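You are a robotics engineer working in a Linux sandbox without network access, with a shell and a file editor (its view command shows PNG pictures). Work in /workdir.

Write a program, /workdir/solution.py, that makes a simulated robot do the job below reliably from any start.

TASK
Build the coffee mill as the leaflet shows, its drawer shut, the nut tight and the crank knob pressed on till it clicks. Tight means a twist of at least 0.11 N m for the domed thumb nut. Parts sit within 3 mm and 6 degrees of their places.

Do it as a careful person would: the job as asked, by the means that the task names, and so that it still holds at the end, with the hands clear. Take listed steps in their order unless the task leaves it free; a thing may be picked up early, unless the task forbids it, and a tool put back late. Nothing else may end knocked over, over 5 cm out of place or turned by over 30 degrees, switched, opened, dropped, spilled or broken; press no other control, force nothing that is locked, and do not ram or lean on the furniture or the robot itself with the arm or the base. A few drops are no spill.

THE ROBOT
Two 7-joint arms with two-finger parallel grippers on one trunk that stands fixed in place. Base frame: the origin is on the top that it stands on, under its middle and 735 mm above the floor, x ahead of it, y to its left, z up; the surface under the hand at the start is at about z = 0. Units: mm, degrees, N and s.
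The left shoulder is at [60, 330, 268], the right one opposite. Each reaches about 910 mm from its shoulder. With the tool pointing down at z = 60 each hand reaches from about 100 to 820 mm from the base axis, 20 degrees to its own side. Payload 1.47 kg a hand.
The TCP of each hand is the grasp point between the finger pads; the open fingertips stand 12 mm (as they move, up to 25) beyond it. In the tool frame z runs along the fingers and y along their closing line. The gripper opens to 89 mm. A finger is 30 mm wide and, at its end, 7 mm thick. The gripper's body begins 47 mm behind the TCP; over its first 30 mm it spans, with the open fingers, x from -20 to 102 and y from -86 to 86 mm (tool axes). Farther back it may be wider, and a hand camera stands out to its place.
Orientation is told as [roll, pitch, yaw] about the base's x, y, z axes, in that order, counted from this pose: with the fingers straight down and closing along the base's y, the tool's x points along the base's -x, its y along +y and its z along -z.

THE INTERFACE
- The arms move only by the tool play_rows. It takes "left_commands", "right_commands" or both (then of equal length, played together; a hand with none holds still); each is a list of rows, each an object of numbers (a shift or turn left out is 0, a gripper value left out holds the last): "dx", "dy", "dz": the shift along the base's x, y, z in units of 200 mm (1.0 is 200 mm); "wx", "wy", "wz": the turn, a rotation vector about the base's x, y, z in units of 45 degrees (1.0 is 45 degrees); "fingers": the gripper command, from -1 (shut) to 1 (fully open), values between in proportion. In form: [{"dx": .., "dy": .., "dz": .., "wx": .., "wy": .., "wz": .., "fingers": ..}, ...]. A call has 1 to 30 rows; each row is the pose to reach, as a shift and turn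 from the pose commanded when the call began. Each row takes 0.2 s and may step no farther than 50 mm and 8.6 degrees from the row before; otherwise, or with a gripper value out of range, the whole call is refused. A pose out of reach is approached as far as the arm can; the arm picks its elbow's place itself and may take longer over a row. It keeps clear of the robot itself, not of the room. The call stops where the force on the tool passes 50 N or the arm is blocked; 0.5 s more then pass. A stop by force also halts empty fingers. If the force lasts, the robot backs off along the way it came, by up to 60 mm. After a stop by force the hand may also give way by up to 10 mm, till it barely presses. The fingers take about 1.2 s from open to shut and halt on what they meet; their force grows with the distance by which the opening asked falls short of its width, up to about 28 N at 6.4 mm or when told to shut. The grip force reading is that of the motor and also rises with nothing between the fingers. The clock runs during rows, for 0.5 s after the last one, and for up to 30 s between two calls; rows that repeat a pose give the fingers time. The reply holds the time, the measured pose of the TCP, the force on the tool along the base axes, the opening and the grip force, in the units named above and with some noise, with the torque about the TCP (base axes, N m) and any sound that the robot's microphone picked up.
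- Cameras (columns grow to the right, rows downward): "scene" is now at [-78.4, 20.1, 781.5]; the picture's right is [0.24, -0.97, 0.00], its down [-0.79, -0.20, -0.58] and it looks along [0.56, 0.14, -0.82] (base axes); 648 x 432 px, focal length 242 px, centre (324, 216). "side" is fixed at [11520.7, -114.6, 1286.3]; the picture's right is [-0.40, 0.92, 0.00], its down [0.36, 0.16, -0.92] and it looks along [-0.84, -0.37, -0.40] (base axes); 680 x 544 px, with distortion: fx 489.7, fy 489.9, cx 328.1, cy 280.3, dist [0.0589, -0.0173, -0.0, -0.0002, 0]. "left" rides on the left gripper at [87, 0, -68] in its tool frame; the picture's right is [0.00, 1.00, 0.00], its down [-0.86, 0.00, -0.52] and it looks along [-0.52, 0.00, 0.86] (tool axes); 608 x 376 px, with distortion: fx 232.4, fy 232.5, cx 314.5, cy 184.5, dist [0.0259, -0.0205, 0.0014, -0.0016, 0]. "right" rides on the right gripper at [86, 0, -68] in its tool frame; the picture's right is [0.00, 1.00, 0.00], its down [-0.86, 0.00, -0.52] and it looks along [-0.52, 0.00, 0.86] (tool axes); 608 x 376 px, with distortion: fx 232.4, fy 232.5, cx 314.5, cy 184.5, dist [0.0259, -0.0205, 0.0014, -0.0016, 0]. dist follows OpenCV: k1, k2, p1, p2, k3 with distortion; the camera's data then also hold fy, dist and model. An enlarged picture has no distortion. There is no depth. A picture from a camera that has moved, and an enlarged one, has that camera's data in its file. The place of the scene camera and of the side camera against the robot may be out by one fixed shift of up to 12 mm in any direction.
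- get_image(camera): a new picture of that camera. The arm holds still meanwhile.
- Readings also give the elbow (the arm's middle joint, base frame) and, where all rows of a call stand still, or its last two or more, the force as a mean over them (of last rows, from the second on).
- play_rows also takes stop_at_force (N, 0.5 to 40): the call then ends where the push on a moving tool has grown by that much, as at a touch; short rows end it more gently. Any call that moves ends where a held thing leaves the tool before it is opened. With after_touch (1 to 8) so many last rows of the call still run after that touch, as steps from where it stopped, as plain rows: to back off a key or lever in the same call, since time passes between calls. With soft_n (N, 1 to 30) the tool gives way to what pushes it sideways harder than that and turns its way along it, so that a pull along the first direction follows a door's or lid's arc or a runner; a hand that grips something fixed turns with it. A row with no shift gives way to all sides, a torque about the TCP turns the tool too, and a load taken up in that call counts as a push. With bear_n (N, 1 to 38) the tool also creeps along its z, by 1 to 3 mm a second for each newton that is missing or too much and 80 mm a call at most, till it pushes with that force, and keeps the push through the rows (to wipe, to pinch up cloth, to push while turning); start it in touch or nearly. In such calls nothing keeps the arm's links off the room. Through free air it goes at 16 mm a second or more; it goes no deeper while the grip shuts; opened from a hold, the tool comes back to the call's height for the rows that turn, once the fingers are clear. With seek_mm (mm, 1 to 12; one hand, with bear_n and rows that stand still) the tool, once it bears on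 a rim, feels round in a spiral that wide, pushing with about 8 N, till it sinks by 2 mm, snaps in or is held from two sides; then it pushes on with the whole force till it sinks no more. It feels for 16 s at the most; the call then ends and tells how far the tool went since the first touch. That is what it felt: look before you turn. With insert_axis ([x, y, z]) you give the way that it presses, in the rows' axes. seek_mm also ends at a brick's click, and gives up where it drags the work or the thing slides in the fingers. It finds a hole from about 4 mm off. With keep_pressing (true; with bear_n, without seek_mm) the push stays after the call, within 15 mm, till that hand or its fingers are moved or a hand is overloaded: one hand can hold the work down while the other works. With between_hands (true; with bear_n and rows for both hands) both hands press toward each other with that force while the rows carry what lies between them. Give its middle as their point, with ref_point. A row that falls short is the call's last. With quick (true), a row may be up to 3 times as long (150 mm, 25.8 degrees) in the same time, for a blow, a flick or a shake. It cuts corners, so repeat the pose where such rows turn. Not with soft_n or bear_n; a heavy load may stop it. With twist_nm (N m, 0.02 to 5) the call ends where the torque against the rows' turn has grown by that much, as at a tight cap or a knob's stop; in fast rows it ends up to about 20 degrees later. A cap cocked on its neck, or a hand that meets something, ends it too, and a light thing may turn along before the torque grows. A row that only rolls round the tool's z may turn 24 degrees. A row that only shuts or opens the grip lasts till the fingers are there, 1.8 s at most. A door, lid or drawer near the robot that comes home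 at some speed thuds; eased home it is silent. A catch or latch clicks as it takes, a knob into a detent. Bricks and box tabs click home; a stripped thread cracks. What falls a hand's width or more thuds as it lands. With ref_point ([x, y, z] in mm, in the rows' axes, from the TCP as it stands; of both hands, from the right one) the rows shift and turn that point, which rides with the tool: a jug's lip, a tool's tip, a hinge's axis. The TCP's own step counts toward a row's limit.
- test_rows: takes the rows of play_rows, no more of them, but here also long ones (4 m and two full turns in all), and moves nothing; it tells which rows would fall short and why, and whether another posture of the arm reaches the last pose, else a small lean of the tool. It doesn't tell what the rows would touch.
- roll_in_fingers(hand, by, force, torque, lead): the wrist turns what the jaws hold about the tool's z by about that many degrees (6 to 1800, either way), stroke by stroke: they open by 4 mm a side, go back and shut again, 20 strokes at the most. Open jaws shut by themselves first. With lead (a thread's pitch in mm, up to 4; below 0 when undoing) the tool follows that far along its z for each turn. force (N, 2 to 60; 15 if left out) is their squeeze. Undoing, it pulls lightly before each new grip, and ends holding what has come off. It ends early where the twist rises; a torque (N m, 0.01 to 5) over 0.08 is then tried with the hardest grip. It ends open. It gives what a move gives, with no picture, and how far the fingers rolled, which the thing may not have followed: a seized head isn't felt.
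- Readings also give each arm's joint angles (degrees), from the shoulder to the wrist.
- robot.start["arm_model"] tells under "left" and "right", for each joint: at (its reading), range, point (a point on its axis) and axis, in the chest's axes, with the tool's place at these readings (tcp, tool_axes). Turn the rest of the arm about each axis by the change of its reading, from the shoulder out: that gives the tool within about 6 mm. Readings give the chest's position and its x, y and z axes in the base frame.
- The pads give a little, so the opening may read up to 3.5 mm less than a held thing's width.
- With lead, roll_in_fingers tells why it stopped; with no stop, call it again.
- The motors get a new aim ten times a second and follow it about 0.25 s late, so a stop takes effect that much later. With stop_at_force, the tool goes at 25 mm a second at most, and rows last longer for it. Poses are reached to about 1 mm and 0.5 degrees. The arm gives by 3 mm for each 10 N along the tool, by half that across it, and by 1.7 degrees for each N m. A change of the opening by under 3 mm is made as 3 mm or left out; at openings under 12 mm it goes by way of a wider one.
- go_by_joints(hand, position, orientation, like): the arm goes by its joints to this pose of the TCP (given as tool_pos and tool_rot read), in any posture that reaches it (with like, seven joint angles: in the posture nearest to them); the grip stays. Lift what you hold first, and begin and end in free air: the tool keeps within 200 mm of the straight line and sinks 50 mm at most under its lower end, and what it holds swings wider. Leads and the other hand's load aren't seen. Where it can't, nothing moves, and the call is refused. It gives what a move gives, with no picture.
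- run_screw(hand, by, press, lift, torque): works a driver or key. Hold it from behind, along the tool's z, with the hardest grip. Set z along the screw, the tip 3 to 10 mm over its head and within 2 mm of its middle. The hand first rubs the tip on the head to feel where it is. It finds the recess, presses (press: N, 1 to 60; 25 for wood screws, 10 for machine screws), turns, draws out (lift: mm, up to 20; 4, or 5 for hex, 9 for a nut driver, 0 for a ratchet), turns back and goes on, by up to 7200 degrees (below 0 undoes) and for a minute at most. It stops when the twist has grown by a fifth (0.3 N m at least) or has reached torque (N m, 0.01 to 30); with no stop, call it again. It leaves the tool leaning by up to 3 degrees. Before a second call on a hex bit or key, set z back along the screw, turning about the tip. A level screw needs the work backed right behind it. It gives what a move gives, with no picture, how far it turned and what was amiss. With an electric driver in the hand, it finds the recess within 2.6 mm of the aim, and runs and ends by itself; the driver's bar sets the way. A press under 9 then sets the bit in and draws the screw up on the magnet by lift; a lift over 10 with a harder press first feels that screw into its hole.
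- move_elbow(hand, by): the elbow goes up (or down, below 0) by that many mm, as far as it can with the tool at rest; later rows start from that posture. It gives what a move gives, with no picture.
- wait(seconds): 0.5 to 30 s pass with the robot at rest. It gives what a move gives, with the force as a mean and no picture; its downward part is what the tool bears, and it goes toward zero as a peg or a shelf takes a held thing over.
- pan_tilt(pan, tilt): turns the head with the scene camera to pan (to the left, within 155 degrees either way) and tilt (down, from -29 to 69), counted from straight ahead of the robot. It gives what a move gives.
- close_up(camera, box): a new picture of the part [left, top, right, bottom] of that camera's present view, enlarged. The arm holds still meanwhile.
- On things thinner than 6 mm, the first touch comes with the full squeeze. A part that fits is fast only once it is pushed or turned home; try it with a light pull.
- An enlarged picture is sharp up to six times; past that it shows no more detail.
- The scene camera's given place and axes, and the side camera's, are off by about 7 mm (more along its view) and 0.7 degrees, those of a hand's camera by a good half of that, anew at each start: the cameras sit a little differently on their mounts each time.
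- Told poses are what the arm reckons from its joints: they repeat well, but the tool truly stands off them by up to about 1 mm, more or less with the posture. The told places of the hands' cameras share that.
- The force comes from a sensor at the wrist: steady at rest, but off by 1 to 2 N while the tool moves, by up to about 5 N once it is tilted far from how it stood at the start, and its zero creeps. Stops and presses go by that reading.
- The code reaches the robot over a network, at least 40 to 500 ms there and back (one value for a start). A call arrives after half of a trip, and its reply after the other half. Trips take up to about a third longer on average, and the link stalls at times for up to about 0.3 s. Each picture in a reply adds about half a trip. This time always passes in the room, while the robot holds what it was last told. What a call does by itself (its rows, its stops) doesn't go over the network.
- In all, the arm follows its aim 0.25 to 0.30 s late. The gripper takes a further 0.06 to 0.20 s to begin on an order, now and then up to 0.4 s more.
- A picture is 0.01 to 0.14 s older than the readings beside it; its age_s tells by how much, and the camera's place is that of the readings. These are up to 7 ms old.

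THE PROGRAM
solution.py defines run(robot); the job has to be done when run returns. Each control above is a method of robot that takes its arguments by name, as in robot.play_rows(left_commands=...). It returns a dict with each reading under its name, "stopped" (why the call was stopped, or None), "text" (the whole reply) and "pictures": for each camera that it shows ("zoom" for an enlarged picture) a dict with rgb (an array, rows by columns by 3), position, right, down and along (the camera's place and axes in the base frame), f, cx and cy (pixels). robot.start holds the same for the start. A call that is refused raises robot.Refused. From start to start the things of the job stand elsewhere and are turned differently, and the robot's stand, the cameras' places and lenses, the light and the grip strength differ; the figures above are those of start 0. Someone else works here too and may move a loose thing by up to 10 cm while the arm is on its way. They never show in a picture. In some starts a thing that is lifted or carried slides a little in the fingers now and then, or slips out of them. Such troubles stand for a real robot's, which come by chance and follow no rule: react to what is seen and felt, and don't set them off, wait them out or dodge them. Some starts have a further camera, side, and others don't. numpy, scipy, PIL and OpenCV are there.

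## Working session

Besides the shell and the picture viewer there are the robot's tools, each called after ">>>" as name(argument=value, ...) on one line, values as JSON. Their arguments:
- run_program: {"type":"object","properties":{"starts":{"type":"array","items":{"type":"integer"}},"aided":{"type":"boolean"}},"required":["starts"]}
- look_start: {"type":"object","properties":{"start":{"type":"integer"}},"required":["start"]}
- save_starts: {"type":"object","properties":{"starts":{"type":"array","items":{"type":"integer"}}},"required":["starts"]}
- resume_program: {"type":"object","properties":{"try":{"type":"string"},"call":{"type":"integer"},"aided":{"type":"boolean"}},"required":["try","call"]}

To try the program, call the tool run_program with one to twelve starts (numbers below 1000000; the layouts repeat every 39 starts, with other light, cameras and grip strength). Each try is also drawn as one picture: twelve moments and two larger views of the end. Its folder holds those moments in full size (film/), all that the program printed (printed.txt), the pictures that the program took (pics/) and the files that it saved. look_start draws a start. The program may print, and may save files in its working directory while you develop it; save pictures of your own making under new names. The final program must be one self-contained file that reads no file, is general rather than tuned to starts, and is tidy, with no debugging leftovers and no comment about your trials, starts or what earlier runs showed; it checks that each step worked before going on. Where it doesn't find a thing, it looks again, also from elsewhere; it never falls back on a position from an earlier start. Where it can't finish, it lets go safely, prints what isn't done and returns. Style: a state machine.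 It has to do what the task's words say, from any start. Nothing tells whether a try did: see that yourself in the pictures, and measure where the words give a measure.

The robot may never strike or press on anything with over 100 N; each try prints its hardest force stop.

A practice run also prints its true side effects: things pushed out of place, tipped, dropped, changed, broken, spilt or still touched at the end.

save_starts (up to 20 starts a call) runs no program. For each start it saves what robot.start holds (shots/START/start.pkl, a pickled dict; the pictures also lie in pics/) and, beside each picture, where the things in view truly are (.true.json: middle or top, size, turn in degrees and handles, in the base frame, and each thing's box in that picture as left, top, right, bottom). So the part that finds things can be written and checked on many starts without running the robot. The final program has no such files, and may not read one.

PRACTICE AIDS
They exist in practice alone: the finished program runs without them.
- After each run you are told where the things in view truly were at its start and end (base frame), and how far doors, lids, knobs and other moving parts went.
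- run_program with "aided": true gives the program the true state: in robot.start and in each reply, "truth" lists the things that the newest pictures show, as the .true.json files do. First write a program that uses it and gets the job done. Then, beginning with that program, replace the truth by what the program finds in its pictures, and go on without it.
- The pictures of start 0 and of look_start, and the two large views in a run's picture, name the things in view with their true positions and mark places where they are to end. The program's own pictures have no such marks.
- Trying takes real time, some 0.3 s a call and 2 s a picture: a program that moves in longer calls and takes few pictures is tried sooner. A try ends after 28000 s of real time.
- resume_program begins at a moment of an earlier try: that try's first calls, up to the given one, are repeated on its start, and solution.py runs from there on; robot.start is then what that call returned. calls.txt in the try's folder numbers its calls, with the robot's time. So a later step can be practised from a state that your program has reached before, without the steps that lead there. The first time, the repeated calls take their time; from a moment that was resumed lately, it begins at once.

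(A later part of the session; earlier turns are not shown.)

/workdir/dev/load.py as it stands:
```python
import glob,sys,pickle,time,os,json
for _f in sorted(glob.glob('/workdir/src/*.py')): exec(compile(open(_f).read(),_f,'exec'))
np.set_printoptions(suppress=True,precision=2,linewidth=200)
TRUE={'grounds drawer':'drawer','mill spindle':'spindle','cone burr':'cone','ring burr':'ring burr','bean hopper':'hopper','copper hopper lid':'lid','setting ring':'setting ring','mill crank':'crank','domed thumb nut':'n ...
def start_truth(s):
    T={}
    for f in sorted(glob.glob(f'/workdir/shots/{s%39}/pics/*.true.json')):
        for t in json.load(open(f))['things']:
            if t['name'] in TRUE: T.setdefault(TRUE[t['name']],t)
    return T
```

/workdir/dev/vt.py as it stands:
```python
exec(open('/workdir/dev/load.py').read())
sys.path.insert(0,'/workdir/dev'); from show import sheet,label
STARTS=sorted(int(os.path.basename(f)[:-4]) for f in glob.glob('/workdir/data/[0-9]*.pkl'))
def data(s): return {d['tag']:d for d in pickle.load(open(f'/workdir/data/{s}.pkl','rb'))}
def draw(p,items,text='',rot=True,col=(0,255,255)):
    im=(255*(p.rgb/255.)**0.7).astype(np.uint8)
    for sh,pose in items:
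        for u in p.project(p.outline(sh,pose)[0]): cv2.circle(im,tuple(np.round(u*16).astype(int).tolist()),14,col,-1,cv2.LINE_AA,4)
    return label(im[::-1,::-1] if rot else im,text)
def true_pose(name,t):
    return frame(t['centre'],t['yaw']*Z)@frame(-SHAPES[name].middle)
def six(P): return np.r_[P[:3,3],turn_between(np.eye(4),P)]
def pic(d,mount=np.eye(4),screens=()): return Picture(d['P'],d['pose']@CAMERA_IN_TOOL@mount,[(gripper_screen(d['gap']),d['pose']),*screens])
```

```bash
cd /workdir; cat src/g_grasp.py src/h_look.py
```

```text
# ---------------------------------------------------------------- grasps

FINE_SPINS = np.array(over(Z, *np.arange(0, 360, 7.5)))
SPINS = FINE_SPINS[::2]
BLOCKED = 100.0


@dataclass
class Grasps:
    """Tool poses in a part's frame, each with the part's width there, the opening on the way in, and a cost."""
    poses: np.ndarray
    widths: np.ndarray
    openings: np.ndarray
    costs: np.ndarray

    def __getitem__(self, chosen):
        return Grasps(self.poses[chosen], self.widths[chosen], self.openings[chosen], self.costs[chosen])


def slanted_holds(shape):
    """Holds for a small round part that lies on its side, at a slant to its axis or along it."""
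    for roll in (-70, -20, 20, 70, 90):
        across = spun(roll * X)[:3, 1]
        extent = (shape.corners - shape.middle) @ across
        yield Hold(shape.middle + across * (extent.max() + extent.min()) / 2, np.ptp(extent), 7, roll=roll, cost=20, is_firm=False)


@cache
def grasps(name, firmly):
    """All the ways to take the part in which the hand touches it with the pads only."""
    part, found = PARTS[name], []
    holds = part.holds + (list(slanted_holds(part.shape)) if name in ('cone', 'ring burr', 'knob') else [])
    for held in holds:
        for tilt, offset, shallower, spare in itertools.product(range(-180, 180, 10), held.offsets, (0, 3), (20, 10)):
            if held.depth - shallower >= 2 and held.tilts[0] <= abs(tilt) <= held.tilts[1] and (held.is_firm or not firmly):
                pose = held.pose @ spun(tilt * Y) @ frame((offset, 0, held.depth - shallower - finger_reach(held.width)))
                cost = held.cost + (offset / 5) ** 2 + 1.5 * shallower + 0.4 * (20 - spare)
                found.append((pose, held.width, min(held.width + spare, FULL_GAP - 1), cost))
    found, alone = Grasps(*map(np.array, zip(*found))), Bench({name: np.eye(4)})
    for error in ((2, 0, 0), (-2, 0, 0), (2.5, 0, -4), (-2.5, 0, -4)):
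        found = found[alone.room(*hand_balls(found.poses @ frame(error), found.widths + 5)) > -0.5]
    for back in (0, 15, 30):
        found = found[alone.room(*hand_balls(found.poses @ frame(-back * Z), found.openings)) > 1]
    return found


@dataclass
class Plan:
    """Take `name` at `origin` with the tool at `grasp` in its frame, and let it go at `place`: on the mill, or aside."""
    name: str
    origin: np.ndarray
    grasp: np.ndarray
    width: float
    opening: float
    place: np.ndarray
    lift: float
    blockers: list
    is_final: bool
    setbacks: int = 0


class Planner:
    """Finds a grasp that suits both where a part lies and where it is to go. It shuns the tool poses in `failed`."""

    def __init__(self, hand, built):
        self.hand, self.bench, self.built = hand, hand.bench, built
        self.failed = []

    def loose(self, name):
        return [other for other in PARTS if other in self.bench and other != name and other not in self.built]

    def access_room(self, tools, held, names):
        """The hand's clearance as it comes in open and shuts, or opens and leaves."""
        stages = [(tools, held.widths)] + [(tools @ frame(-back * Z), held.openings) for back in (0, 15, 35, STAND_OFF)]
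        return np.min([self.hand.hand_room(poses, gaps, names) for poses, gaps in stages], 0)

    def access_cost(self, name, tools, held):
        slant = from_vertical(tools[:, :3, :3] @ (CAMERA_IN_TOOL[:3, 3] - 20 * Z))
        cost = held.costs + (from_vertical(-tools[:, :3, 2]) / 22) ** 2 + (np.maximum(slant - 45, 0) / 8) ** 2
        for tool in self.failed:
            cost += 30 * (norm(tools[:, :3, 3] - tool[:3, 3]) + norm(turn_between(tool, tools)) < 25)
        fixed = self.bench.keys() - {name, *GROUND, *self.loose(name)}
        checks = [lambda i: np.where(self.hand.hand_room(tools[i], held.widths[i], GROUND) > 1, 0, np.inf),
                  lambda i: tightness(self.access_room(tools[i], held[i], fixed), 1.0, np.inf),
                  lambda i: self.hand.strain(tools[i]),
                  lambda i: self.hand.strain(tools[i] @ frame(-STAND_OFF * Z)) / 2,
                  lambda i: tightness(self.access_room(tools[i], held[i], self.loose(name)), 2.0, BLOCKED)]
        for check in checks:
            alive = np.isfinite(cost)
            if alive.any():
                cost[alive] += check(alive)
        return cost

    def picks(self, name, firmly):
        """The grasps that the arm can make where the part lies, each at its best turn round the part's axis, and that turn."""
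        found, pose = grasps(name, firmly), self.bench[name]
        spins = FINE_SPINS if PARTS[name].is_round else SPINS[:1]
        tools = pose @ spins @ found.poses[:, None]
        steep = (tools[..., 2, 2] < -0.5) & (np.abs(tools[..., 2, 1]) < (0.25 if PARTS[name].is_round else 0.6))
        cost = np.full(steep.shape, np.inf)
        cost[steep] = self.access_cost(name, tools[steep], found[np.nonzero(steep)[0]])
        alive = np.isfinite(cost)
        if alive.any():
            eyes = (tools[alive] @ frame(-STAND_OFF * Z) @ CAMERA_IN_TOOL)[:, :3, 3]
            sight = self.bench.sight(eyes, carry(pose, SHAPES[name].middle), self.bench.keys() - {name, *GROUND})
            cost[alive] += 2 * np.maximum(10 - sight, 0)
        best = [i for i in np.argsort(cost.min(1)) if alive[i].any()][:150]
        return Grasps(found.poses, found.widths, found.openings, cost.min(1))[best], spins[cost.argmin(1)][best]

    def plan(self, name, places, lifts, costs, is_final):
        """The cheapest plan that ends at one of the places, or None."""
        found, spins = self.picks(name, is_final)
        best, least = None, np.inf
        for first in range(0, len(spins), 10):
            if found.costs[first] < least:
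                some, where = grid(np.arange(first, min(first + 10, len(spins))), np.arange(len(places))).T
                total = self.access_cost(name, places[where] @ found.poses[some], found[some]) + costs[where]
                if total.min() < least:
                    best, least = (some[total.argmin()], where[total.argmin()]), total.min()
        if best is None:
            return None
        held, spin, place = found[[best[0]]], spins[best[0]], places[best[1]]
        tools = np.array([self.bench[name] @ spin, place]) @ held.poses[0]
        blockers = [other for other in self.loose(name)
                    if self.access_room(tools, held, [other]).min() < 2 or self.lies_on(other, name)]
        return Plan(name, self.bench[name], spin @ held.poses[0], held.widths[0], held.openings[0], place @ inverse(spin), lifts[best[1]],
                    blockers, is_final)

    def cut_off(self):
        """The loose parts that the arm could hardly reach past the finished mill."""
        self.bench['finished mill'] = self.bench['case']
        far = [name for name in self.loose('spindle') if norm((middle_of(name, self.bench[name]) - self.hand.chain.shoulder)[:2]) > 740]
        names = [name for name in far if not (self.picks(name, False)[0].costs % BLOCKED < 60).any()]
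        del self.bench['finished mill']
        return names

    def lies_on(self, upper, name):
        skin = carry(self.bench[name], SHAPES[name].skin)
        return self.bench.room(skin + 6 * Z, 0.0, [upper]) < min(self.bench.room(skin, 0.0, [upper]), 0) - 1.5

    def drawer_lane(self):
        seat = PARTS['drawer'].seat
        return carry(self.bench['case'] @ seat.pose, grid(np.linspace(-24, 24, 5), np.arange(-seat.arrive - 30, -10, 12), [10]))

    def to_mill(self, name, home):
        """The plan to bring the part to its home, or to as near as it may be let go."""
        seat, spins = PARTS[name].seat, SPINS if PARTS[name].is_round else SPINS[:1]
        lifts = np.arange(seat.let_go[0], seat.let_go[1] + 1, 7)
        places = np.array([home @ frame(lift * seat.back) @ spin for spin in spins for lift in lifts])
        lifts = np.tile(lifts, len(spins))
        plan = self.plan(name, places, lifts, seat.lift_cost * (lifts - lifts[0]), True)
        if plan and name == 'drawer':
            plan.blockers += [other for other in self.loose(name) if self.bench.room(self.drawer_lane(), 20.0, [other]) < 0]
        if plan and name == 'spindle':
            plan.blockers += self.cut_off()
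        return plan

    def free_spots(self, name):
        """Spots on the board with room all round the part, within easy reach and near to where it is."""
        shape = SHAPES[name]
        spots = carry(self.bench['board'], grid(np.arange(-320, 321, 20), np.arange(-220, 21, 20), [10]))
        room = np.min([SHAPES[other].distance(carry(inverse(self.bench[other]), spots))
                       for other in self.bench.keys() - set(GROUND)], 0) - norm(shape.half[:2])
        if 'drawer' not in self.built:
            room = np.minimum(room, norm(spots[:, None] - self.drawer_lane()).min(1) - norm(shape.half[:2]) - 15)
        cost = 4 * np.maximum(45 - room, 0) + np.abs(norm((spots - self.hand.chain.shoulder)[:, :2]) - 470) / 2
        cost += norm(spots - self.bench.get(name, self.hand.pose)[:3, 3]) / 3
        return spots[np.argsort(cost)[:2]]

    def places_aside(self, name):
        """Free poses on the board, and what they cost: the usual attitude least."""
        part = PARTS[name]
        places = [resting(part.shape, spin @ attitude, spot, BOARD_HEIGHT)
                  for spot in self.free_spots(name) for attitude in part.attitudes for spin in SPINS[::2]]
        return np.array(places), np.array([0.5 * norm(turn_between(part.attitudes[0], attitude))
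                                           for _ in range(2) for attitude in part.attitudes for _ in SPINS[::2]])

    def aside(self, name):
        places, costs = self.places_aside(name)
        return self.plan(name, places, np.zeros(len(places)), costs, False)


# ---------------------------------------------------------------- the hand camera

VIEW_HEIGHT, VIEW_SIZE = 420.0, 460.0
FLOORS = (BOARD_HEIGHT, 0.0, BOARD_HEIGHT + CASE_HEIGHT)
SEARCH_ORDER = ('hopper', 'lid', 'drawer', 'crank', 'setting ring', 'knob', 'ring burr', 'cone', 'nut')
LANDMARKS = {'case': np.array([(29 * x, 28 * y, CASE_HEIGHT + 1) for x, y in grid(range(-2, 3), range(-2, 3)) if 2 in (abs(x), abs(y))]),
             'spindle': grid((-4, 4), (-4, 4), (93, 100, 107)), 'crank': grid((-4, 4), (-4, 4), (10, 17, 24)) + CRANK_ARM * X}


def middle_of(name, pose):
    return carry(pose, SHAPES[name].middle)


def ways_to_lie(name, attitudes):
    part = PARTS[name]
    yaws = np.arange(0, 360, min(15, 330 / part.shape.radius))
    return [spun(yaw * Z) @ attitude for attitude in attitudes
            for yaw in (yaws[:1] if part.is_round and abs(attitude[2, 2]) > 0.999 else yaws)]


class Eye:
    """Finds and measures things with the camera on a hand."""

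    def __init__(self, hand):
        self.hand, self.bench, self.mount = hand, hand.bench, CAMERA_IN_TOOL
        self.is_calibrated = False
        self.lens = hand.robot.start['pictures'][hand.side]

    def screens(self, but=()):
        hand = self.hand
        things = {**self.bench, **({hand.load: hand.pose @ hand.load_pose} if hand.load else {})}
        return [(gripper_screen(hand.gap), hand.pose)] + [
            (SHAPES[name], pose) for name, pose in things.items() if name not in (*GROUND, *but)]

    def shoot(self, point, size, but=()):
        """An enlarged picture, `size` high, round the point. All known things but the named ones may hide others."""
        self.hand.rest()
        pose, limits = self.hand.pose @ self.mount, np.array(self.lens['rgb'].shape[1::-1])
        local = carry(inverse(pose), point)
        half = np.clip(self.lens['f'] * size / 2 / max(local[2], 1) / limits[1], 1 / 12, 1 / 2) * limits
        centre = np.clip(self.lens['f'] * local[:2] / max(local[2], 1) + (self.lens['cx'], self.lens['cy']), half, limits - half)
        box = np.r_[np.floor(centre - half), np.ceil(centre + half)].clip(0, np.tile(limits, 2))
        reply = self.hand.robot.close_up(camera=self.hand.side, box=box.astype(int).tolist())
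        return Picture(reply['pictures']['zoom'], pose, self.screens(but))

    def calibrate(self):
        """Finds how the camera sits on the hand, from the fingertips in its picture; tells whether that was clear."""
        self.hand.grip(42)
        picture = self.shoot(carry(self.hand.pose, (finger_reach(42) - 10) * Z), 60)
        picture.pose, picture.screens = CAMERA_IN_TOOL, []
        shifts = square(11, 1.2, 18) @ CAMERA_IN_TOOL[:3, :3].T
        pose, agreement = seek(picture, Shape(*fingertips(self.hand.gap)), [np.eye(4)], shifts, (5, 5, 5, 0.4, 0.4, 0.4), CAMERA_IN_TOOL)
        if agreement > 0.6:
            self.mount, self.is_calibrated = inverse(pose) @ CAMERA_IN_TOOL, True
        return self.is_calibrated

    def sees_case(self):
        """Whether enough of the case's top is in view to measure it."""
        view = Picture(self.lens, self.hand.pose @ self.mount, self.screens(['case']))
        return view.shows(carry(self.bench['case'], LANDMARKS['case'])).mean() > 0.3

    def case(self, reach, turn):
        """The case's pose, sought this far and this many degrees from where it was, and its agreement."""
        pose = self.bench['case']
        picture = self.shoot(carry(pose, CASE_HEIGHT * Z), 150 + 2 * reach, ['case'])
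        poses = [pose @ spun(yaw * Z) for yaw in np.arange(-turn, turn + 1, 2)]
        pose, agreement = seek(picture, CASE_TOP, poses, square(reach, 1.2), (3, 3, 1.5, 0.05, 0.05, 3))
        return resting(SHAPES['case'], spun(heading(pose[:3, 0]) * Z), middle_of('case', pose), BOARD_HEIGHT), agreement

    def spindle(self, pose, reach):
        """The pose of the standing spindle, which leans a little and may be turned any way, and its agreement."""
        top = pose @ frame(SPINDLE_TIP - 12 * Z)
        picture = self.shoot(top[:3, 3], 36 + 2 * reach, ['spindle'])
        poses = [pose @ spun(yaw * Z) for yaw in range(0, 90, 15)]
        return seek(picture, SHAPES['spindle'], poses, square(reach, 0.5), (2, 2, 0.05, 1, 1, 10), top)

    def crank(self, pose, turn):
        """The crank's pose on the spindle, sought this many degrees either way, and its agreement."""
        picture = self.shoot(carry(pose, (40, 0, 8)), 110 + turn, ['crank'])
        poses = [pose @ spun(yaw * Z) @ sag for yaw in np.arange(-turn, turn + 1, 1.5) for sag in PARTS['crank'].seat.sags[::2]]
        return seek(picture, SHAPES['crank'], poses, square(7, 1), (3, 3, 0.2, 1.5, 1.5, 3), pose)

    def load(self):
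        """The pose of the held part in the tool frame, and its agreement. It may droop, or have slid down."""
        hand, part = self.hand, PARTS[self.hand.load]
        pose, pads = hand.pose @ hand.load_pose, carry(hand.pose, (finger_reach(hand.gap) - 5) * Z)
        picture = self.shoot(middle_of(hand.load, pose) - 6 * Z, 2 * part.shape.radius + 26, [hand.load])
        across, ray = hand.pose[:3, 1], unit(pads - picture.pose[:3, 3])
        about = placed(hand.pose @ spun(np.degrees(np.arcsin(ray @ hand.pose[:3, 0])) * Y), pads)
        droops, found = (0, -4, 4, -9, 9, -15, 15), []
        for slides, turns, along, play, droop, doubt in (([0], [0], about[:3, 0], part.play, part.droop, 0),
                                                         ([0], droops, about[:3, 0], 2, 3, 0.12 - part.droop / 25),
                                                         (range(4, 40, 6), droops, Z, 2, 3, 0.12)):
            poses = [turned_about(shifted(pose, -slide * Z), pads, turn * across) for slide in slides for turn in turns]
            shifts = grid(play * np.linspace(-1.5, 1.5, 13), (-0.6, 0, 0.6)) @ [along, across]
            fitted, agreement = seek(picture, part.shape, poses, shifts, (play, 0.5, 0.02, part.wobble, droop, part.wobble), about)
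            found.append((inverse(hand.pose) @ fitted, agreement - doubt))
        return max(found, key=lambda entry: entry[1])

    def seated(self, name, home):
        """The pose of a part on its way into this home, and its agreement."""
        seat, shape = PARTS[name].seat, SHAPES[name]
        picture = self.shoot(middle_of(name, home @ frame(55 * seat.is_level * seat.back)), 2 * shape.radius + 40, [name])
        shifts = (grid(np.arange(-2, 2.1), np.arange(-2, 2.1), [0])[:, [0, 2, 1] if seat.is_level else [0, 1, 2]][:, None]
                  + np.arange(-1, seat.entry + 3)[:, None] * seat.back).reshape(-1, 3)
        poses = [home @ spun(yaw * Z) @ sag for yaw in (range(-12, 13, 2) if name == 'crank' else [0]) for sag in seat.sags]
        return seek(picture, shape, poses, shifts @ home[:3, :3].T, (1.5, 1.5, 1.5, 2, 2, 2))

    def loose(self, name, pose, reach):
        """The pose of a part that lies about there, and its agreement."""
        part, middle = PARTS[name], middle_of(name, pose)
        picture = self.shoot(middle, 2 * (part.shape.radius + reach) + 6, [name])
        if part.is_mirror:
            return seek_mirror(picture, part.shape, pose, reach)
        upright = part.is_round and abs(pose[2, 2]) > 0.999
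        poses = [turned_about(pose, middle, yaw * Z) for yaw in ([0] if upright else np.arange(-4, 5) * min(5, 110 / part.shape.radius))]
        pose, agreement = seek(picture, part.shape, poses, square(reach, 1), LYING)
        leaning = fit(part.shape, pose, picture, LEANING, reaches=(4, 3, 2, 1.5, 1, 0.6, 0.4))
        return max((pose, agreement), (leaning, picture.agreement(part.shape, leaning) - 0.1), key=lambda entry: entry[1])

    def overview(self, point):
        self.hand.face(point, VIEW_HEIGHT, -Z)
        return self.shoot(point, VIEW_SIZE)

    def candidates(self, picture, name, attitudes, board_only=False):
        """Where the part may lie in this picture, the likeliest first."""
        part, board, found = PARTS[name], self.bench['board'], []
        spots = grid(np.arange(-600, 600, 3), np.arange(-500, 400, 3), [0])
        on_board = box_distance(spots[:, :2], BOARD_HALF) < 10
        areas = carry(board, spots[on_board]), carry(board, spots[~on_board]), carry(self.bench['case'], square(57, 3) + CASE_HEIGHT * Z)
        for places, floor in zip(areas, FLOORS[:1] if board_only else FLOORS):
            places = places[picture.contains(picture.project(places)), :2]
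            if len(places):
                found += search(picture, part, ways_to_lie(name, attitudes), places, floor)
        return sorted(found, key=lambda entry: -entry[0])

    def survey(self, pictures):
        """Enters the parts that the pictures show, the plain ones first. Gives the likeliest place of each."""
        places = {}
        for least, names in ((0.56, SEARCH_ORDER[:-1]), (0.47, SEARCH_ORDER)):
            for name in (name for name in names if name not in self.bench):
                score, pose = self.best_in(pictures, name)
                places[name] = middle_of(name, pose)
                if score > least:
                    self.bench[name] = pose
                    for picture in pictures:
                        picture.screens.append((SHAPES[name], pose))
        return places

    def best_in(self, pictures, name):
        """The score and the pose of the best match for a part that lies as usual."""
        part, scored = PARTS[name], [(0.0, self.bench['case'])]
        found = [(match, pose, picture) for picture in pictures for match, pose in self.candidates(picture, name, part.attitudes[:1], True)]
        for match, pose, picture in sorted(found, key=lambda entry: -entry[0])[:4]:
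            pose = pose if part.is_mirror else fit(part.shape, pose, picture, LYING, reaches=(2, 1.5, 1))
            scored.append((match * (picture.agreement(part.shape, pose) + 0.3 * part.is_mirror), pose))
        return max(scored, key=lambda entry: entry[0])

    def likeliest(self, name, candidates):
        """Measures the candidates; gives the one that explains most edges and lies free of other things, and its agreement."""
        shape, best, most = SHAPES[name], (None, 0.0), 0.0
        for pose, agreement in (self.loose(name, pose, 5) for match, pose in candidates if match > 0.4):
            _, runs = shape.outline(carry(inverse(pose) @ self.hand.pose, self.mount[:3, 3]))
            evidence = (agreement - 0.4) * norm(runs).sum()
            if evidence > most and self.bench.room(carry(pose, shape.skin), 0.0) > -7:
                best, most = (pose, agreement), evidence
        return best

    def find(self, name, point):
        """Looks round the point for a part in any attitude, then from close by. Gives its pose and agreement."""
        part = PARTS[name]
        attitudes = part.attitudes[:1] if part.is_mirror else part.attitudes
        pose, agreement = self.likeliest(name, self.candidates(self.overview(point), name, attitudes)[:4])
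        if agreement < 0.5:
            return None, 0.0
        middle, lowest = middle_of(name, pose), carry(pose, part.shape.corners)[:, 2].min()
        floor = min(FLOORS, key=lambda floor: abs(floor - lowest))
        self.hand.face(middle, 170 + part.shape.radius, unit((middle - self.hand.chain.shoulder) * (1, 1, 0)) - 2 * Z)
        picture, places = self.shoot(middle, 2 * part.shape.radius + 50), (middle + square(16, 2))[:, :2]
        return self.likeliest(name, [found for attitude in part.attitudes
                                     for found in search(picture, part, ways_to_lie(name, [attitude]), places, floor, 1)])

    def share_in_view(self, tools, name):
        """How much of a guide the camera sees past the hand and its load, from each tool pose."""
        hand, marks = self.hand, carry(self.bench[name], LANDMARKS[name])
        view = Picture(self.lens, self.mount, [(gripper_screen(hand.gap), np.eye(4)), (SHAPES[hand.load], hand.load_pose)])
        return view.shows(carry(inverse(tools), marks).reshape(-1, 3)).reshape(len(tools), -1).mean(1)
```

```bash
cd /workdir; rm -f dev/drop.txt; cat dev/re_.py dev/ck.py dev/s.sh; cat dev/trace.py; ls runs | tail -8
```

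```text
exec(open('/workdir/dev/vt.py').read())
class _H: pass
def eye_of(d):
    h=_H(); h.pose,h.gap,h.load,h.load_pose,h.load_gap,h.side=d['tool'],d['gap'],d['load'],d['load_pose'],d['load_gap'],d['side']; h.bench=Bench(d['bench'])
    e=Eye.__new__(Eye); e.hand,e.bench,e.mount=h,h.bench,d['mount']
    def shoot(point,size,but=()): e.pic=Picture(d,h.pose@e.mount,e.screens(but)); return e.pic
    e.shoot=shoot; return e
def recs(pat,method,name=None):
    for f in sorted(glob.glob('/workdir/runs/%s/k/*.pkl'%pat)):
        d=pickle.load(open(f,'rb'))
        if d.get('method')==method and (name is None or d['name'] in name.split(',')): d['id']=f.split('/')[-3].replace('start','')+':'+f[-7:-4]; yield d
def r1(v,n=1): return '['+' '.join(('%.'+str(n)+'f')%x for x in np.ravel(v))+']'
def err(d,world):
    T=d['truth'].get(d['name'])
    return '' if not T else '%s tilt %.1f/%s yaw %.1f/%s'%(r1(middle_of(d['name'],world)-T['centre']),from_vertical(world[:3,2]),T['tilt'],heading(world[:3,0]),T['yaw'])
exec(open('/workdir/dev/t15.py').read().split("if __name__")[0])
import glob
def job_at(path):
    path=glob.glob('/workdir/runs/'+path+'*')[0]; c=pickle.load(open(path,'rb')); R=Fake.__new__(Fake)
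    R.start=pickle.load(open(os.path.dirname(os.path.dirname(path))+'/start.pkl','rb')); R.state={k:v for k,v in R.start.items() if k!='pictures'}; R.rows=0; R.state['stopped']=None
    R.ch={k:Chain(R.start['arm_model'][k],np.array(R.start['chest position'])) for k in('left','right')}
    job=Job(R); job.bench.update(c['bench']); job.built.update(c['built']); job.last_seen=c['last_seen']; job.todo=c['todo']; job.part=c['part']
    job.task=c['task'] and Plan(**c['task']); H={h.side:h for h in job.hands}; job.hand,job.helper=sorted(job.hands,key=lambda h:h.side!=c['side'])
    for k,v in c['hands'].items(): vars(H[k]).update(v); R.put(k,H[k].goal); H[k].read(R.state)
    job.eye=Eye(job.hand); job.planner=Planner(job.hand,job.built); return job
#!/bin/bash
# short summary of runs: troubles only
for d in /workdir/runs/$1*; do echo "== $(basename $d)"; grep '^## \|Traceback\|Error\|^END' $d/log.txt | sed 's/^## //; s/Done: put on the /+/; s/Done: /+/' | cut -c1-${2:-70} | uniq -c | sed 's/^ *1 //; s/^ *//' | tr '\n' '|'; echo; done
# dev only: logging, overlays and checkpoints round the real program
import pickle,time,os,sys,traceback,glob
np.set_printoptions(suppress=True,precision=2,linewidth=250)
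_T0=time.time(); _LOG=open('log.txt','w',1); _N=[0,0,0.0]; _TRUTH={}; _print=print
_TN={'grounds drawer':'drawer','mill spindle':'spindle','cone burr':'cone','ring burr':'ring burr','bean hopper':'hopper','copper hopper lid':'lid','setting ring':'setting ring','mill crank':'crank','domed thumb nut':'nut','wooden crank knob':'knob','coffee mill leaflet':'easel','inlaid mill case':'case','coffee mill board':'board'}
def log(*a): _LOG.write(' '.join(map(str,a))+'\n')
def print(*a):
    log('##',*a)
    if str(a[0]).startswith(("Not done","The coffee")): _print(str(a[0])[:60])
def _r(v,n=1): return '['+' '.join(('%.'+str(n)+'f')%x for x in np.ravel(v))+']'
def _p(P): return _r(P[:3,3])+' y%.1f t%.1f'%(heading(P[:3,0]),from_vertical(P[:3,2]))
class _Spy:
    def __init__(s,robot,start): s.r,s.Refused,s.start=robot,robot.Refused,start
    def __getattr__(s,name):
        def f(**kw):
            try: r=getattr(s.r,name)(**kw)
            except s.Refused as e: log('   REFUSED',name,e); raise
            finally: _N[0]+=1
            if 'pictures' in r and name in('close_up','get_image'):
                _TRUTH.clear(); _TRUTH.update({_TN.get(t['name'],t['name']):t for t in r.get('truth') or []})
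            if name in('play_rows','go_by_joints','roll_in_fingers') or name=='wait' and ('heard' in r['text'] or r['stopped']):
                h=kw.get('hand') or ('right' if 'right_commands' in kw else 'left'); _N[2]=r['time']
                extra=[l for l in r['text'].split('\n') if l and not l.startswith(('time','left_','right_','chest','head pan','stopped')) and 'joints allow' not in l and 'stops so far' not in l]
                st=r['stopped']; st='' if not st else 'TOUCH' if 'as much as was asked' in st else st
                log('    %d %s %s%s%s t%.0f'%(_N[0],h[0],name[:4],len(kw.get(h+'_commands',[])) or '','f' if 'stop_at_force' in kw else '',r['time']),_r(r[h+'_tool_pos']),_r(r[h+'_tool_rot'],0),'F',_r(r[h+'_force']),'g',r[h+'_finger_gap'],st,*extra)
            return r
        return f
_last={}
def _draw(pic,items,tag):
    im=(255*(pic.rgb/255.)**0.7).astype(np.uint8)
    for sh,pose in items:
        for u in pic.project(pic.outline(sh,pose)[0]): cv2.circle(im,tuple(np.round(u*16).astype(int).tolist()),14,(0,255,255),-1,cv2.LINE_AA,4)
    im=np.ascontiguousarray(im[::-1,::-1,::-1])
    cv2.putText(im,tag,(4,18),0,.6,(0,0,0),3); cv2.putText(im,tag,(4,18),0,.6,(0,255,255),1)
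    os.makedirs('v',exist_ok=True); cv2.imwrite('v/%03d.jpg'%_N[1],im)
_shoot=Eye.shoot
def _shoot2(self,*a,**k):
    p=_shoot(self,*a,**k); _N[1]+=1; _last['pic']=p; h=self.hand
    _last['ctx']=dict(rgb=p.rgb.astype(np.uint8),f=p.focal,cx=p.centre[0]+.5,cy=p.centre[1]+.5,tool=h.pose,gap=h.gap,mount=self.mount,bench=dict(self.bench),load=h.load,load_pose=h.load_pose,load_gap=h.load_gap,truth=dict(_TRUTH),side=h.side)
    os.makedirs('k',exist_ok=True); pickle.dump(_last['ctx'],open('k/%03d.pkl'%_N[1],'wb')); return p
Eye.shoot=_shoot2
def _watch(method,name_of,shape_of=None):
    f=getattr(Eye,method)
    def g(self,*a,**k):
        t=time.process_time(); before=self.hand.load_pose; out=f(self,*a,**k); pose,agr=out[:2]; name=name_of(self,a)
        world=self.hand.pose@pose if method=='load' else pose; o=''
        if method=='load': d=pose@inverse(before); o='moved %s %s'%(_r(carry(d,(0,0,20))-(0,0,20)),_r(turn_between(np.eye(4),d)))
        if name in _TRUTH: T=_TRUTH[name]; o+=' | err %s true y%s t%s'%(_r(middle_of(name,world)-T['centre']),T['yaw'],T['tilt'])
        log('  P%d %s %s %.2f'%(_N[1],method,name,agr),_p(world),o,'%.1fs'%(time.process_time()-t))
        _draw(_last['pic'],[(shape_of or SHAPES[name],world)],'%d %s %s %.2f'%(_N[1],method,name,agr))
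        pickle.dump(dict(_last['ctx'],method=method,name=name,args=a,out=out),open('k/%03d.pkl'%_N[1],'wb')); return out
    setattr(Eye,method,g)
_watch('case',lambda s,a:'case',CASE_TOP); _watch('spindle',lambda s,a:'spindle'); _watch('crank',lambda s,a:'crank')
_watch('load',lambda s,a:s.hand.load); _watch('seated',lambda s,a:a[0]); _watch('loose',lambda s,a:a[0])
_cand=Eye.candidates
def _cand2(self,picture,name,*a):
    out=_cand(self,picture,name,*a)
    if len(a)==1: log('  P%d candidates'%_N[1],name,*['%.2f %s t%.0f'%(m,_r(middle_of(name,p),0),from_vertical(p[:3,2])) for m,p in out[:4]],'true',_TRUTH.get(name,{}).get('centre'),_TRUTH.get(name,{}).get('tilt')); _draw(picture,[(SHAPES[name],p) for m,p in out[:4]],'%d candidates %s'%(_N[1],name))
    return out
Eye.candidates=_cand2
def _state(st):
    f=getattr(Job,st.name.lower())
    def g(self):
        os.makedirs('c',exist_ok=True)
        class P(pickle.Pickler):
            def persistent_id(s,o): return 'robot' if o is self.robot else None
        try:
            snap=dict(state=st.name,bench=dict(self.bench),built=self.built,last_seen=self.last_seen,todo=self.todo,part=self.part,task=self.task and vars(self.task),side=self.hand.side,mount=self.eye and self.eye.is_calibrated and self.eye.mount,hands={h.side:{k:v for k,v in vars(h).items() if k in('goal','load','load_pose','load_gap')} for h in self.hands},exits={h.side:p for h,p in self.exits.items()},pics=_N[1])
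            pickle.dump(snap,open('c/%04d_%s.pkl'%(_N[0],st.name),'wb'))
        except Exception as e: log('no checkpoint',e)
        log('%s %s call %d t%.0f real %.0f cpu %.0f'%(st.name,self.part,_N[0],_N[2],time.time()-_T0,time.process_time()))
        out=f(self)
        if st is State.PLAN and out is State.PICK:
            t=self.task; G=self.bench[t.name]@t.grasp; Q=t.place@t.grasp
            log('  plan',t.name,'final' if t.is_final else 'aside','tilt %.0f>%.0f'%tuple(np.degrees(np.arctan2(-P[2,0],-P[2,2])) for P in(G,Q)),'lift',t.lift,'w',t.width,t.opening,t.blockers,'at',_r(G[:3,3],0),'to',_r(Q[:3,3],0))
        if st is State.SURVEY: log('  survey',*['%s %s'%(n,_r(middle_of(n,self.bench[n])[:2],0)) for n in PARTS if n in self.bench])
        return out
    setattr(Job,st.name.lower(),g)
for _s in State: _state(_s)
_follow=Hand.follow; _DROP=set(); _rng=np.random.default_rng(int(os.getcwd().split('start')[-1]))
def _follow2(self,way,target):
    if self.load in _DROP and len(way)>5:
        _DROP.discard(self.load); k=int(len(way)*_rng.uniform(.25,.7)); P=self.chain.forward(way[k:k+3])[0]
        _follow(self,way[:k+1],P[0]); name,self.load=self.load,None
        v=unit((P[-1]-P[0])[:3,3])*18; w=unit(turn_between(P[0],P[-1]))*4
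        self.play([shifted(turned_about(P[0],P[0][:3,3],w*i),v*i) for i in (1,2)],self.gap+14); self.call('wait',seconds=1); self.load=name
        raise Slipped('TEST DROP of the '+name)
    return _follow(self,way,target)
Hand.follow=_follow2
def run(robot):
    if os.path.exists('/workdir/dev/drop.txt'): _DROP.update(PARTS)
    start=dict(robot.start); s=int(os.getcwd().split('start')[-1]); state=State.FIND_BOARD; ck=None
    if 'arm_model' not in start or os.path.exists('/workdir/dev/resume.txt') and start['time']>0:
        ck=open('/workdir/dev/resume.txt').read().strip(); d=pickle.load(open(f'/workdir/shots/{s%39}/start.pkl','rb'))
        first=os.path.join(os.path.dirname(os.path.dirname(ck)),'start.pkl')
        d=pickle.load(open(first,'rb')); start={**d,**robot.wait(seconds=0.5),'pictures':d['pictures']}; _N[0]=int(os.path.basename(ck)[:4])+1
    pickle.dump(start,open('start.pkl','wb'))
    job=Job(_Spy(robot,start))
    if ck:
        c=pickle.load(open(ck,'rb')); state=State[c['state']]; job.bench.update(c['bench']); job.built.update(c['built']); job.last_seen=c['last_seen']; job.is_surveyed=True; job.todo=c['todo']; job.part=c['part']
        job.task=c['task'] and Plan(**c['task']); H={h.side:h for h in job.hands}; job.hand,job.helper=sorted(job.hands,key=lambda h:h.side!=c['side'])
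        for k,v in c['hands'].items(): vars(H[k]).update(v)
        job.exits={H[k]:v for k,v in c['exits'].items()}; job.eye=Eye(job.hand); job.planner=Planner(job.hand,job.built)
        if c['mount'] is not False and c['mount'] is not None: job.eye.mount=c['mount']; job.eye.is_calibrated=True
    if os.path.exists('/workdir/dev/until.txt'):
        n=int(open('/workdir/dev/until.txt').read()); del job.todo[max(0,n-len(STEPS)+len(job.todo)):]
    try: job.run(state)
    except Exception: log(traceback.format_exc()); _print(traceback.format_exc()[-600:])
    log('END t%.0f real %.0f cpu %.0f'%(_N[2],time.time()-_T0,time.process_time()))
038_start10
038_start4
038_start6
038_start9
039_start11
039_start12
039_start13
039_start7
```

```bash
cd /workdir; for s in 7 12 13; do echo == $s; grep -n 'TEST DROP' runs/039_start$s/log.txt | tail -1; n=$(grep -n 'TEST DROP' runs/039_start$s/log.txt | tail -1 | cut -d: -f1); tail -n +$n runs/039_start$s/log.txt | grep -v '^    ' | head -14 | cut -c1-230; done; cat dev/vt.py | head -20
```

```text
== 7
46:## ALIGN: TEST DROP of the drawer
## ALIGN: TEST DROP of the drawer
RECOVER drawer call 58 t133 real 200 cpu 49
CHECK drawer call 59 t136 real 201 cpu 49
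  P17 case case 0.93 [544.5 -152.7 9.0] y-0.2 t0.0  | err [-0.5 0.1 0.0] true y0.0 t0 0.5s
  P18 seated drawer 0.38 [545.9 -204.0 16.7] y0.3 t3.1  | err [48.6 91.8 -19.8] true y-5.0 t62 0.6s
  P19 case case 0.87 [544.7 -152.8 9.0] y-0.4 t0.0  | err [-0.3 -0.1 0.0] true y0.0 t0 0.6s
  P20 seated drawer 0.27 [543.3 -208.8 11.9] y-2.4 t5.8  | err [48.3 85.8 -23.1] true y-5.0 t62 0.7s
  P21 case case 0.91 [544.7 -152.7 9.0] y-0.1 t0.0  | err [-0.3 0.0 0.0] true y0.0 t0 0.6s
  P22 seated drawer 0.36 [546.4 -204.3 18.0] y0.4 t2.7  | err [49.5 91.8 -18.8] true y-5.0 t62 0.7s
## CHECK: the drawer is not seen on the mill
RECOVER drawer call 74 t157 real 229 cpu 54
CHOOSE drawer call 74 t157 real 229 cpu 54
PLAN drawer call 74 t157 real 229 cpu 54
LOCATE drawer call 74 t157 real 229 cpu 54
== 12
563:## ALIGN: TEST DROP of the lid
## ALIGN: TEST DROP of the lid
RECOVER lid call 586 t1186 real 1727 cpu 425
LOCATE lid call 587 t1189 real 1728 cpu 425
  P127 candidates lid 0.29 [788 -399 16] t160 0.29 [707 -12 25] t160 0.28 [782 -390 25] t160 0.27 [761 -390 25] t160 true [707.0, -29.0, 48.0] 51
  P128 candidates lid 0.36 [704 -30 25] t160 0.33 [707 -27 25] t160 0.31 [707 -24 25] t160 0.23 [959 -57 16] t160 true [707.0, -29.0, 48.0] 51
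  P129 candidates lid 0.26 [770 -411 16] t160 0.25 [683 -30 25] t160 0.25 [674 -27 25] t160 0.24 [770 -411 16] t160 true [707.0, -29.0, 48.0] 51
  P130 candidates lid 0.57 [-19 4 16] t160 0.54 [95 -323 16] t160 0.53 [-25 7 16] t160 0.21 [158 -374 25] t160 true [707.0, -29.0, 48.0] 51
  P131 loose lid 0.31 [-21.0 7.2 27.0] y95.3 t160.0  | err [-727.6 32.1 -32.2] true y-99.0 t51 0.8s
  P132 loose lid 0.35 [87.9 -327.0 27.0] y159.0 t160.0  | err [-615.3 -299.4 -32.2] true y-99.0 t51 0.6s
  P133 loose lid 0.31 [-17.2 4.6 27.0] y57.2 t160.0  | err [-726.4 30.1 -32.2] true y-99.0 t51 0.7s
  P134 candidates lid 0.29 [707 -15 25] t160 0.28 [704 -15 25] t160 0.28 [710 -12 25] t160 0.26 [773 189 16] t160 true [707.0, -29.0, 48.0] 51
  P135 candidates lid 0.30 [695 -45 25] t160 0.29 [689 -45 25] t160 0.28 [695 -45 25] t160 0.23 [854 -435 16] t160 true [707.0, -29.0, 48.0] 51
  P136 candidates lid 0.29 [722 -39 25] t160 0.29 [710 -39 25] t160 0.29 [731 -39 25] t160 0.26 [734 -423 16] t160 true [707.0, -29.0, 48.0] 51
  P137 candidates lid 0.23 [197 -422 16] t160 0.23 [587 -435 16] t160 0.23 [587 -435 16] t160 0.17 [176 -380 25] t160 true [707.0, -29.0, 48.0] 51
== 13
141:## ALIGN: TEST DROP of the spindle
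## ALIGN: TEST DROP of the spindle
RECOVER spindle call 154 t310 real 476 cpu 132
CHECK spindle call 155 t312 real 477 cpu 132
  P39 case case 0.98 [544.9 -153.5 9.0] y-0.1 t0.0  | err [-0.1 -0.7 0.0] true y0.0 t0 0.7s
  P40 seated spindle 0.38 [539.8 -154.7 90.6] y0.4 t1.9  | err [68.3 -13.5 66.0] true y-20.0 t0 0.7s
  P41 case case 0.90 [545.6 -153.3 9.0] y-0.1 t0.0  | err [0.6 -0.6 0.0] true y0.0 t0 0.7s
  P42 seated spindle 0.29 [541.2 -148.9 96.5] y-0.2 t1.6  | err [68.6 -9.1 72.0] true y-20.0 t0 0.7s
  P43 case case 0.91 [545.1 -153.5 9.0] y0.0 t0.0  | err [0.1 -0.8 0.0] true y0.0 t0 0.7s
  P44 seated spindle 0.40 [545.8 -152.3 97.1] y0.3 t0.6  | err [73.0 -10.8 72.6] true y-20.0 t0 0.6s
## CHECK: the spindle is not seen on the mill
RECOVER spindle call 170 t327 real 504 cpu 137
CHOOSE spindle call 170 t327 real 504 cpu 137
PLAN spindle call 170 t327 real 504 cpu 137
LOCATE spindle call 170 t327 real 504 cpu 137
exec(open('/workdir/dev/load.py').read())
sys.path.insert(0,'/workdir/dev'); from show import sheet,label
STARTS=sorted(int(os.path.basename(f)[:-4]) for f in glob.glob('/workdir/data/[0-9]*.pkl'))
def data(s): return {d['tag']:d for d in pickle.load(open(f'/workdir/data/{s}.pkl','rb'))}
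def draw(p,items,text='',rot=True,col=(0,255,255)):
    im=(255*(p.rgb/255.)**0.7).astype(np.uint8)
    for sh,pose in items:
        for u in p.project(p.outline(sh,pose)[0]): cv2.circle(im,tuple(np.round(u*16).astype(int).tolist()),14,col,-1,cv2.LINE_AA,4)
    return label(im[::-1,::-1] if rot else im,text)
def true_pose(name,t):
    return frame(t['centre'],t['yaw']*Z)@frame(-SHAPES[name].middle)
def six(P): return np.r_[P[:3,3],turn_between(np.eye(4),P)]
def pic(d,mount=np.eye(4),screens=()): return Picture(d['P'],d['pose']@CAMERA_IN_TOOL@mount,[(gripper_screen(d['gap']),d['pose']),*screens])
```

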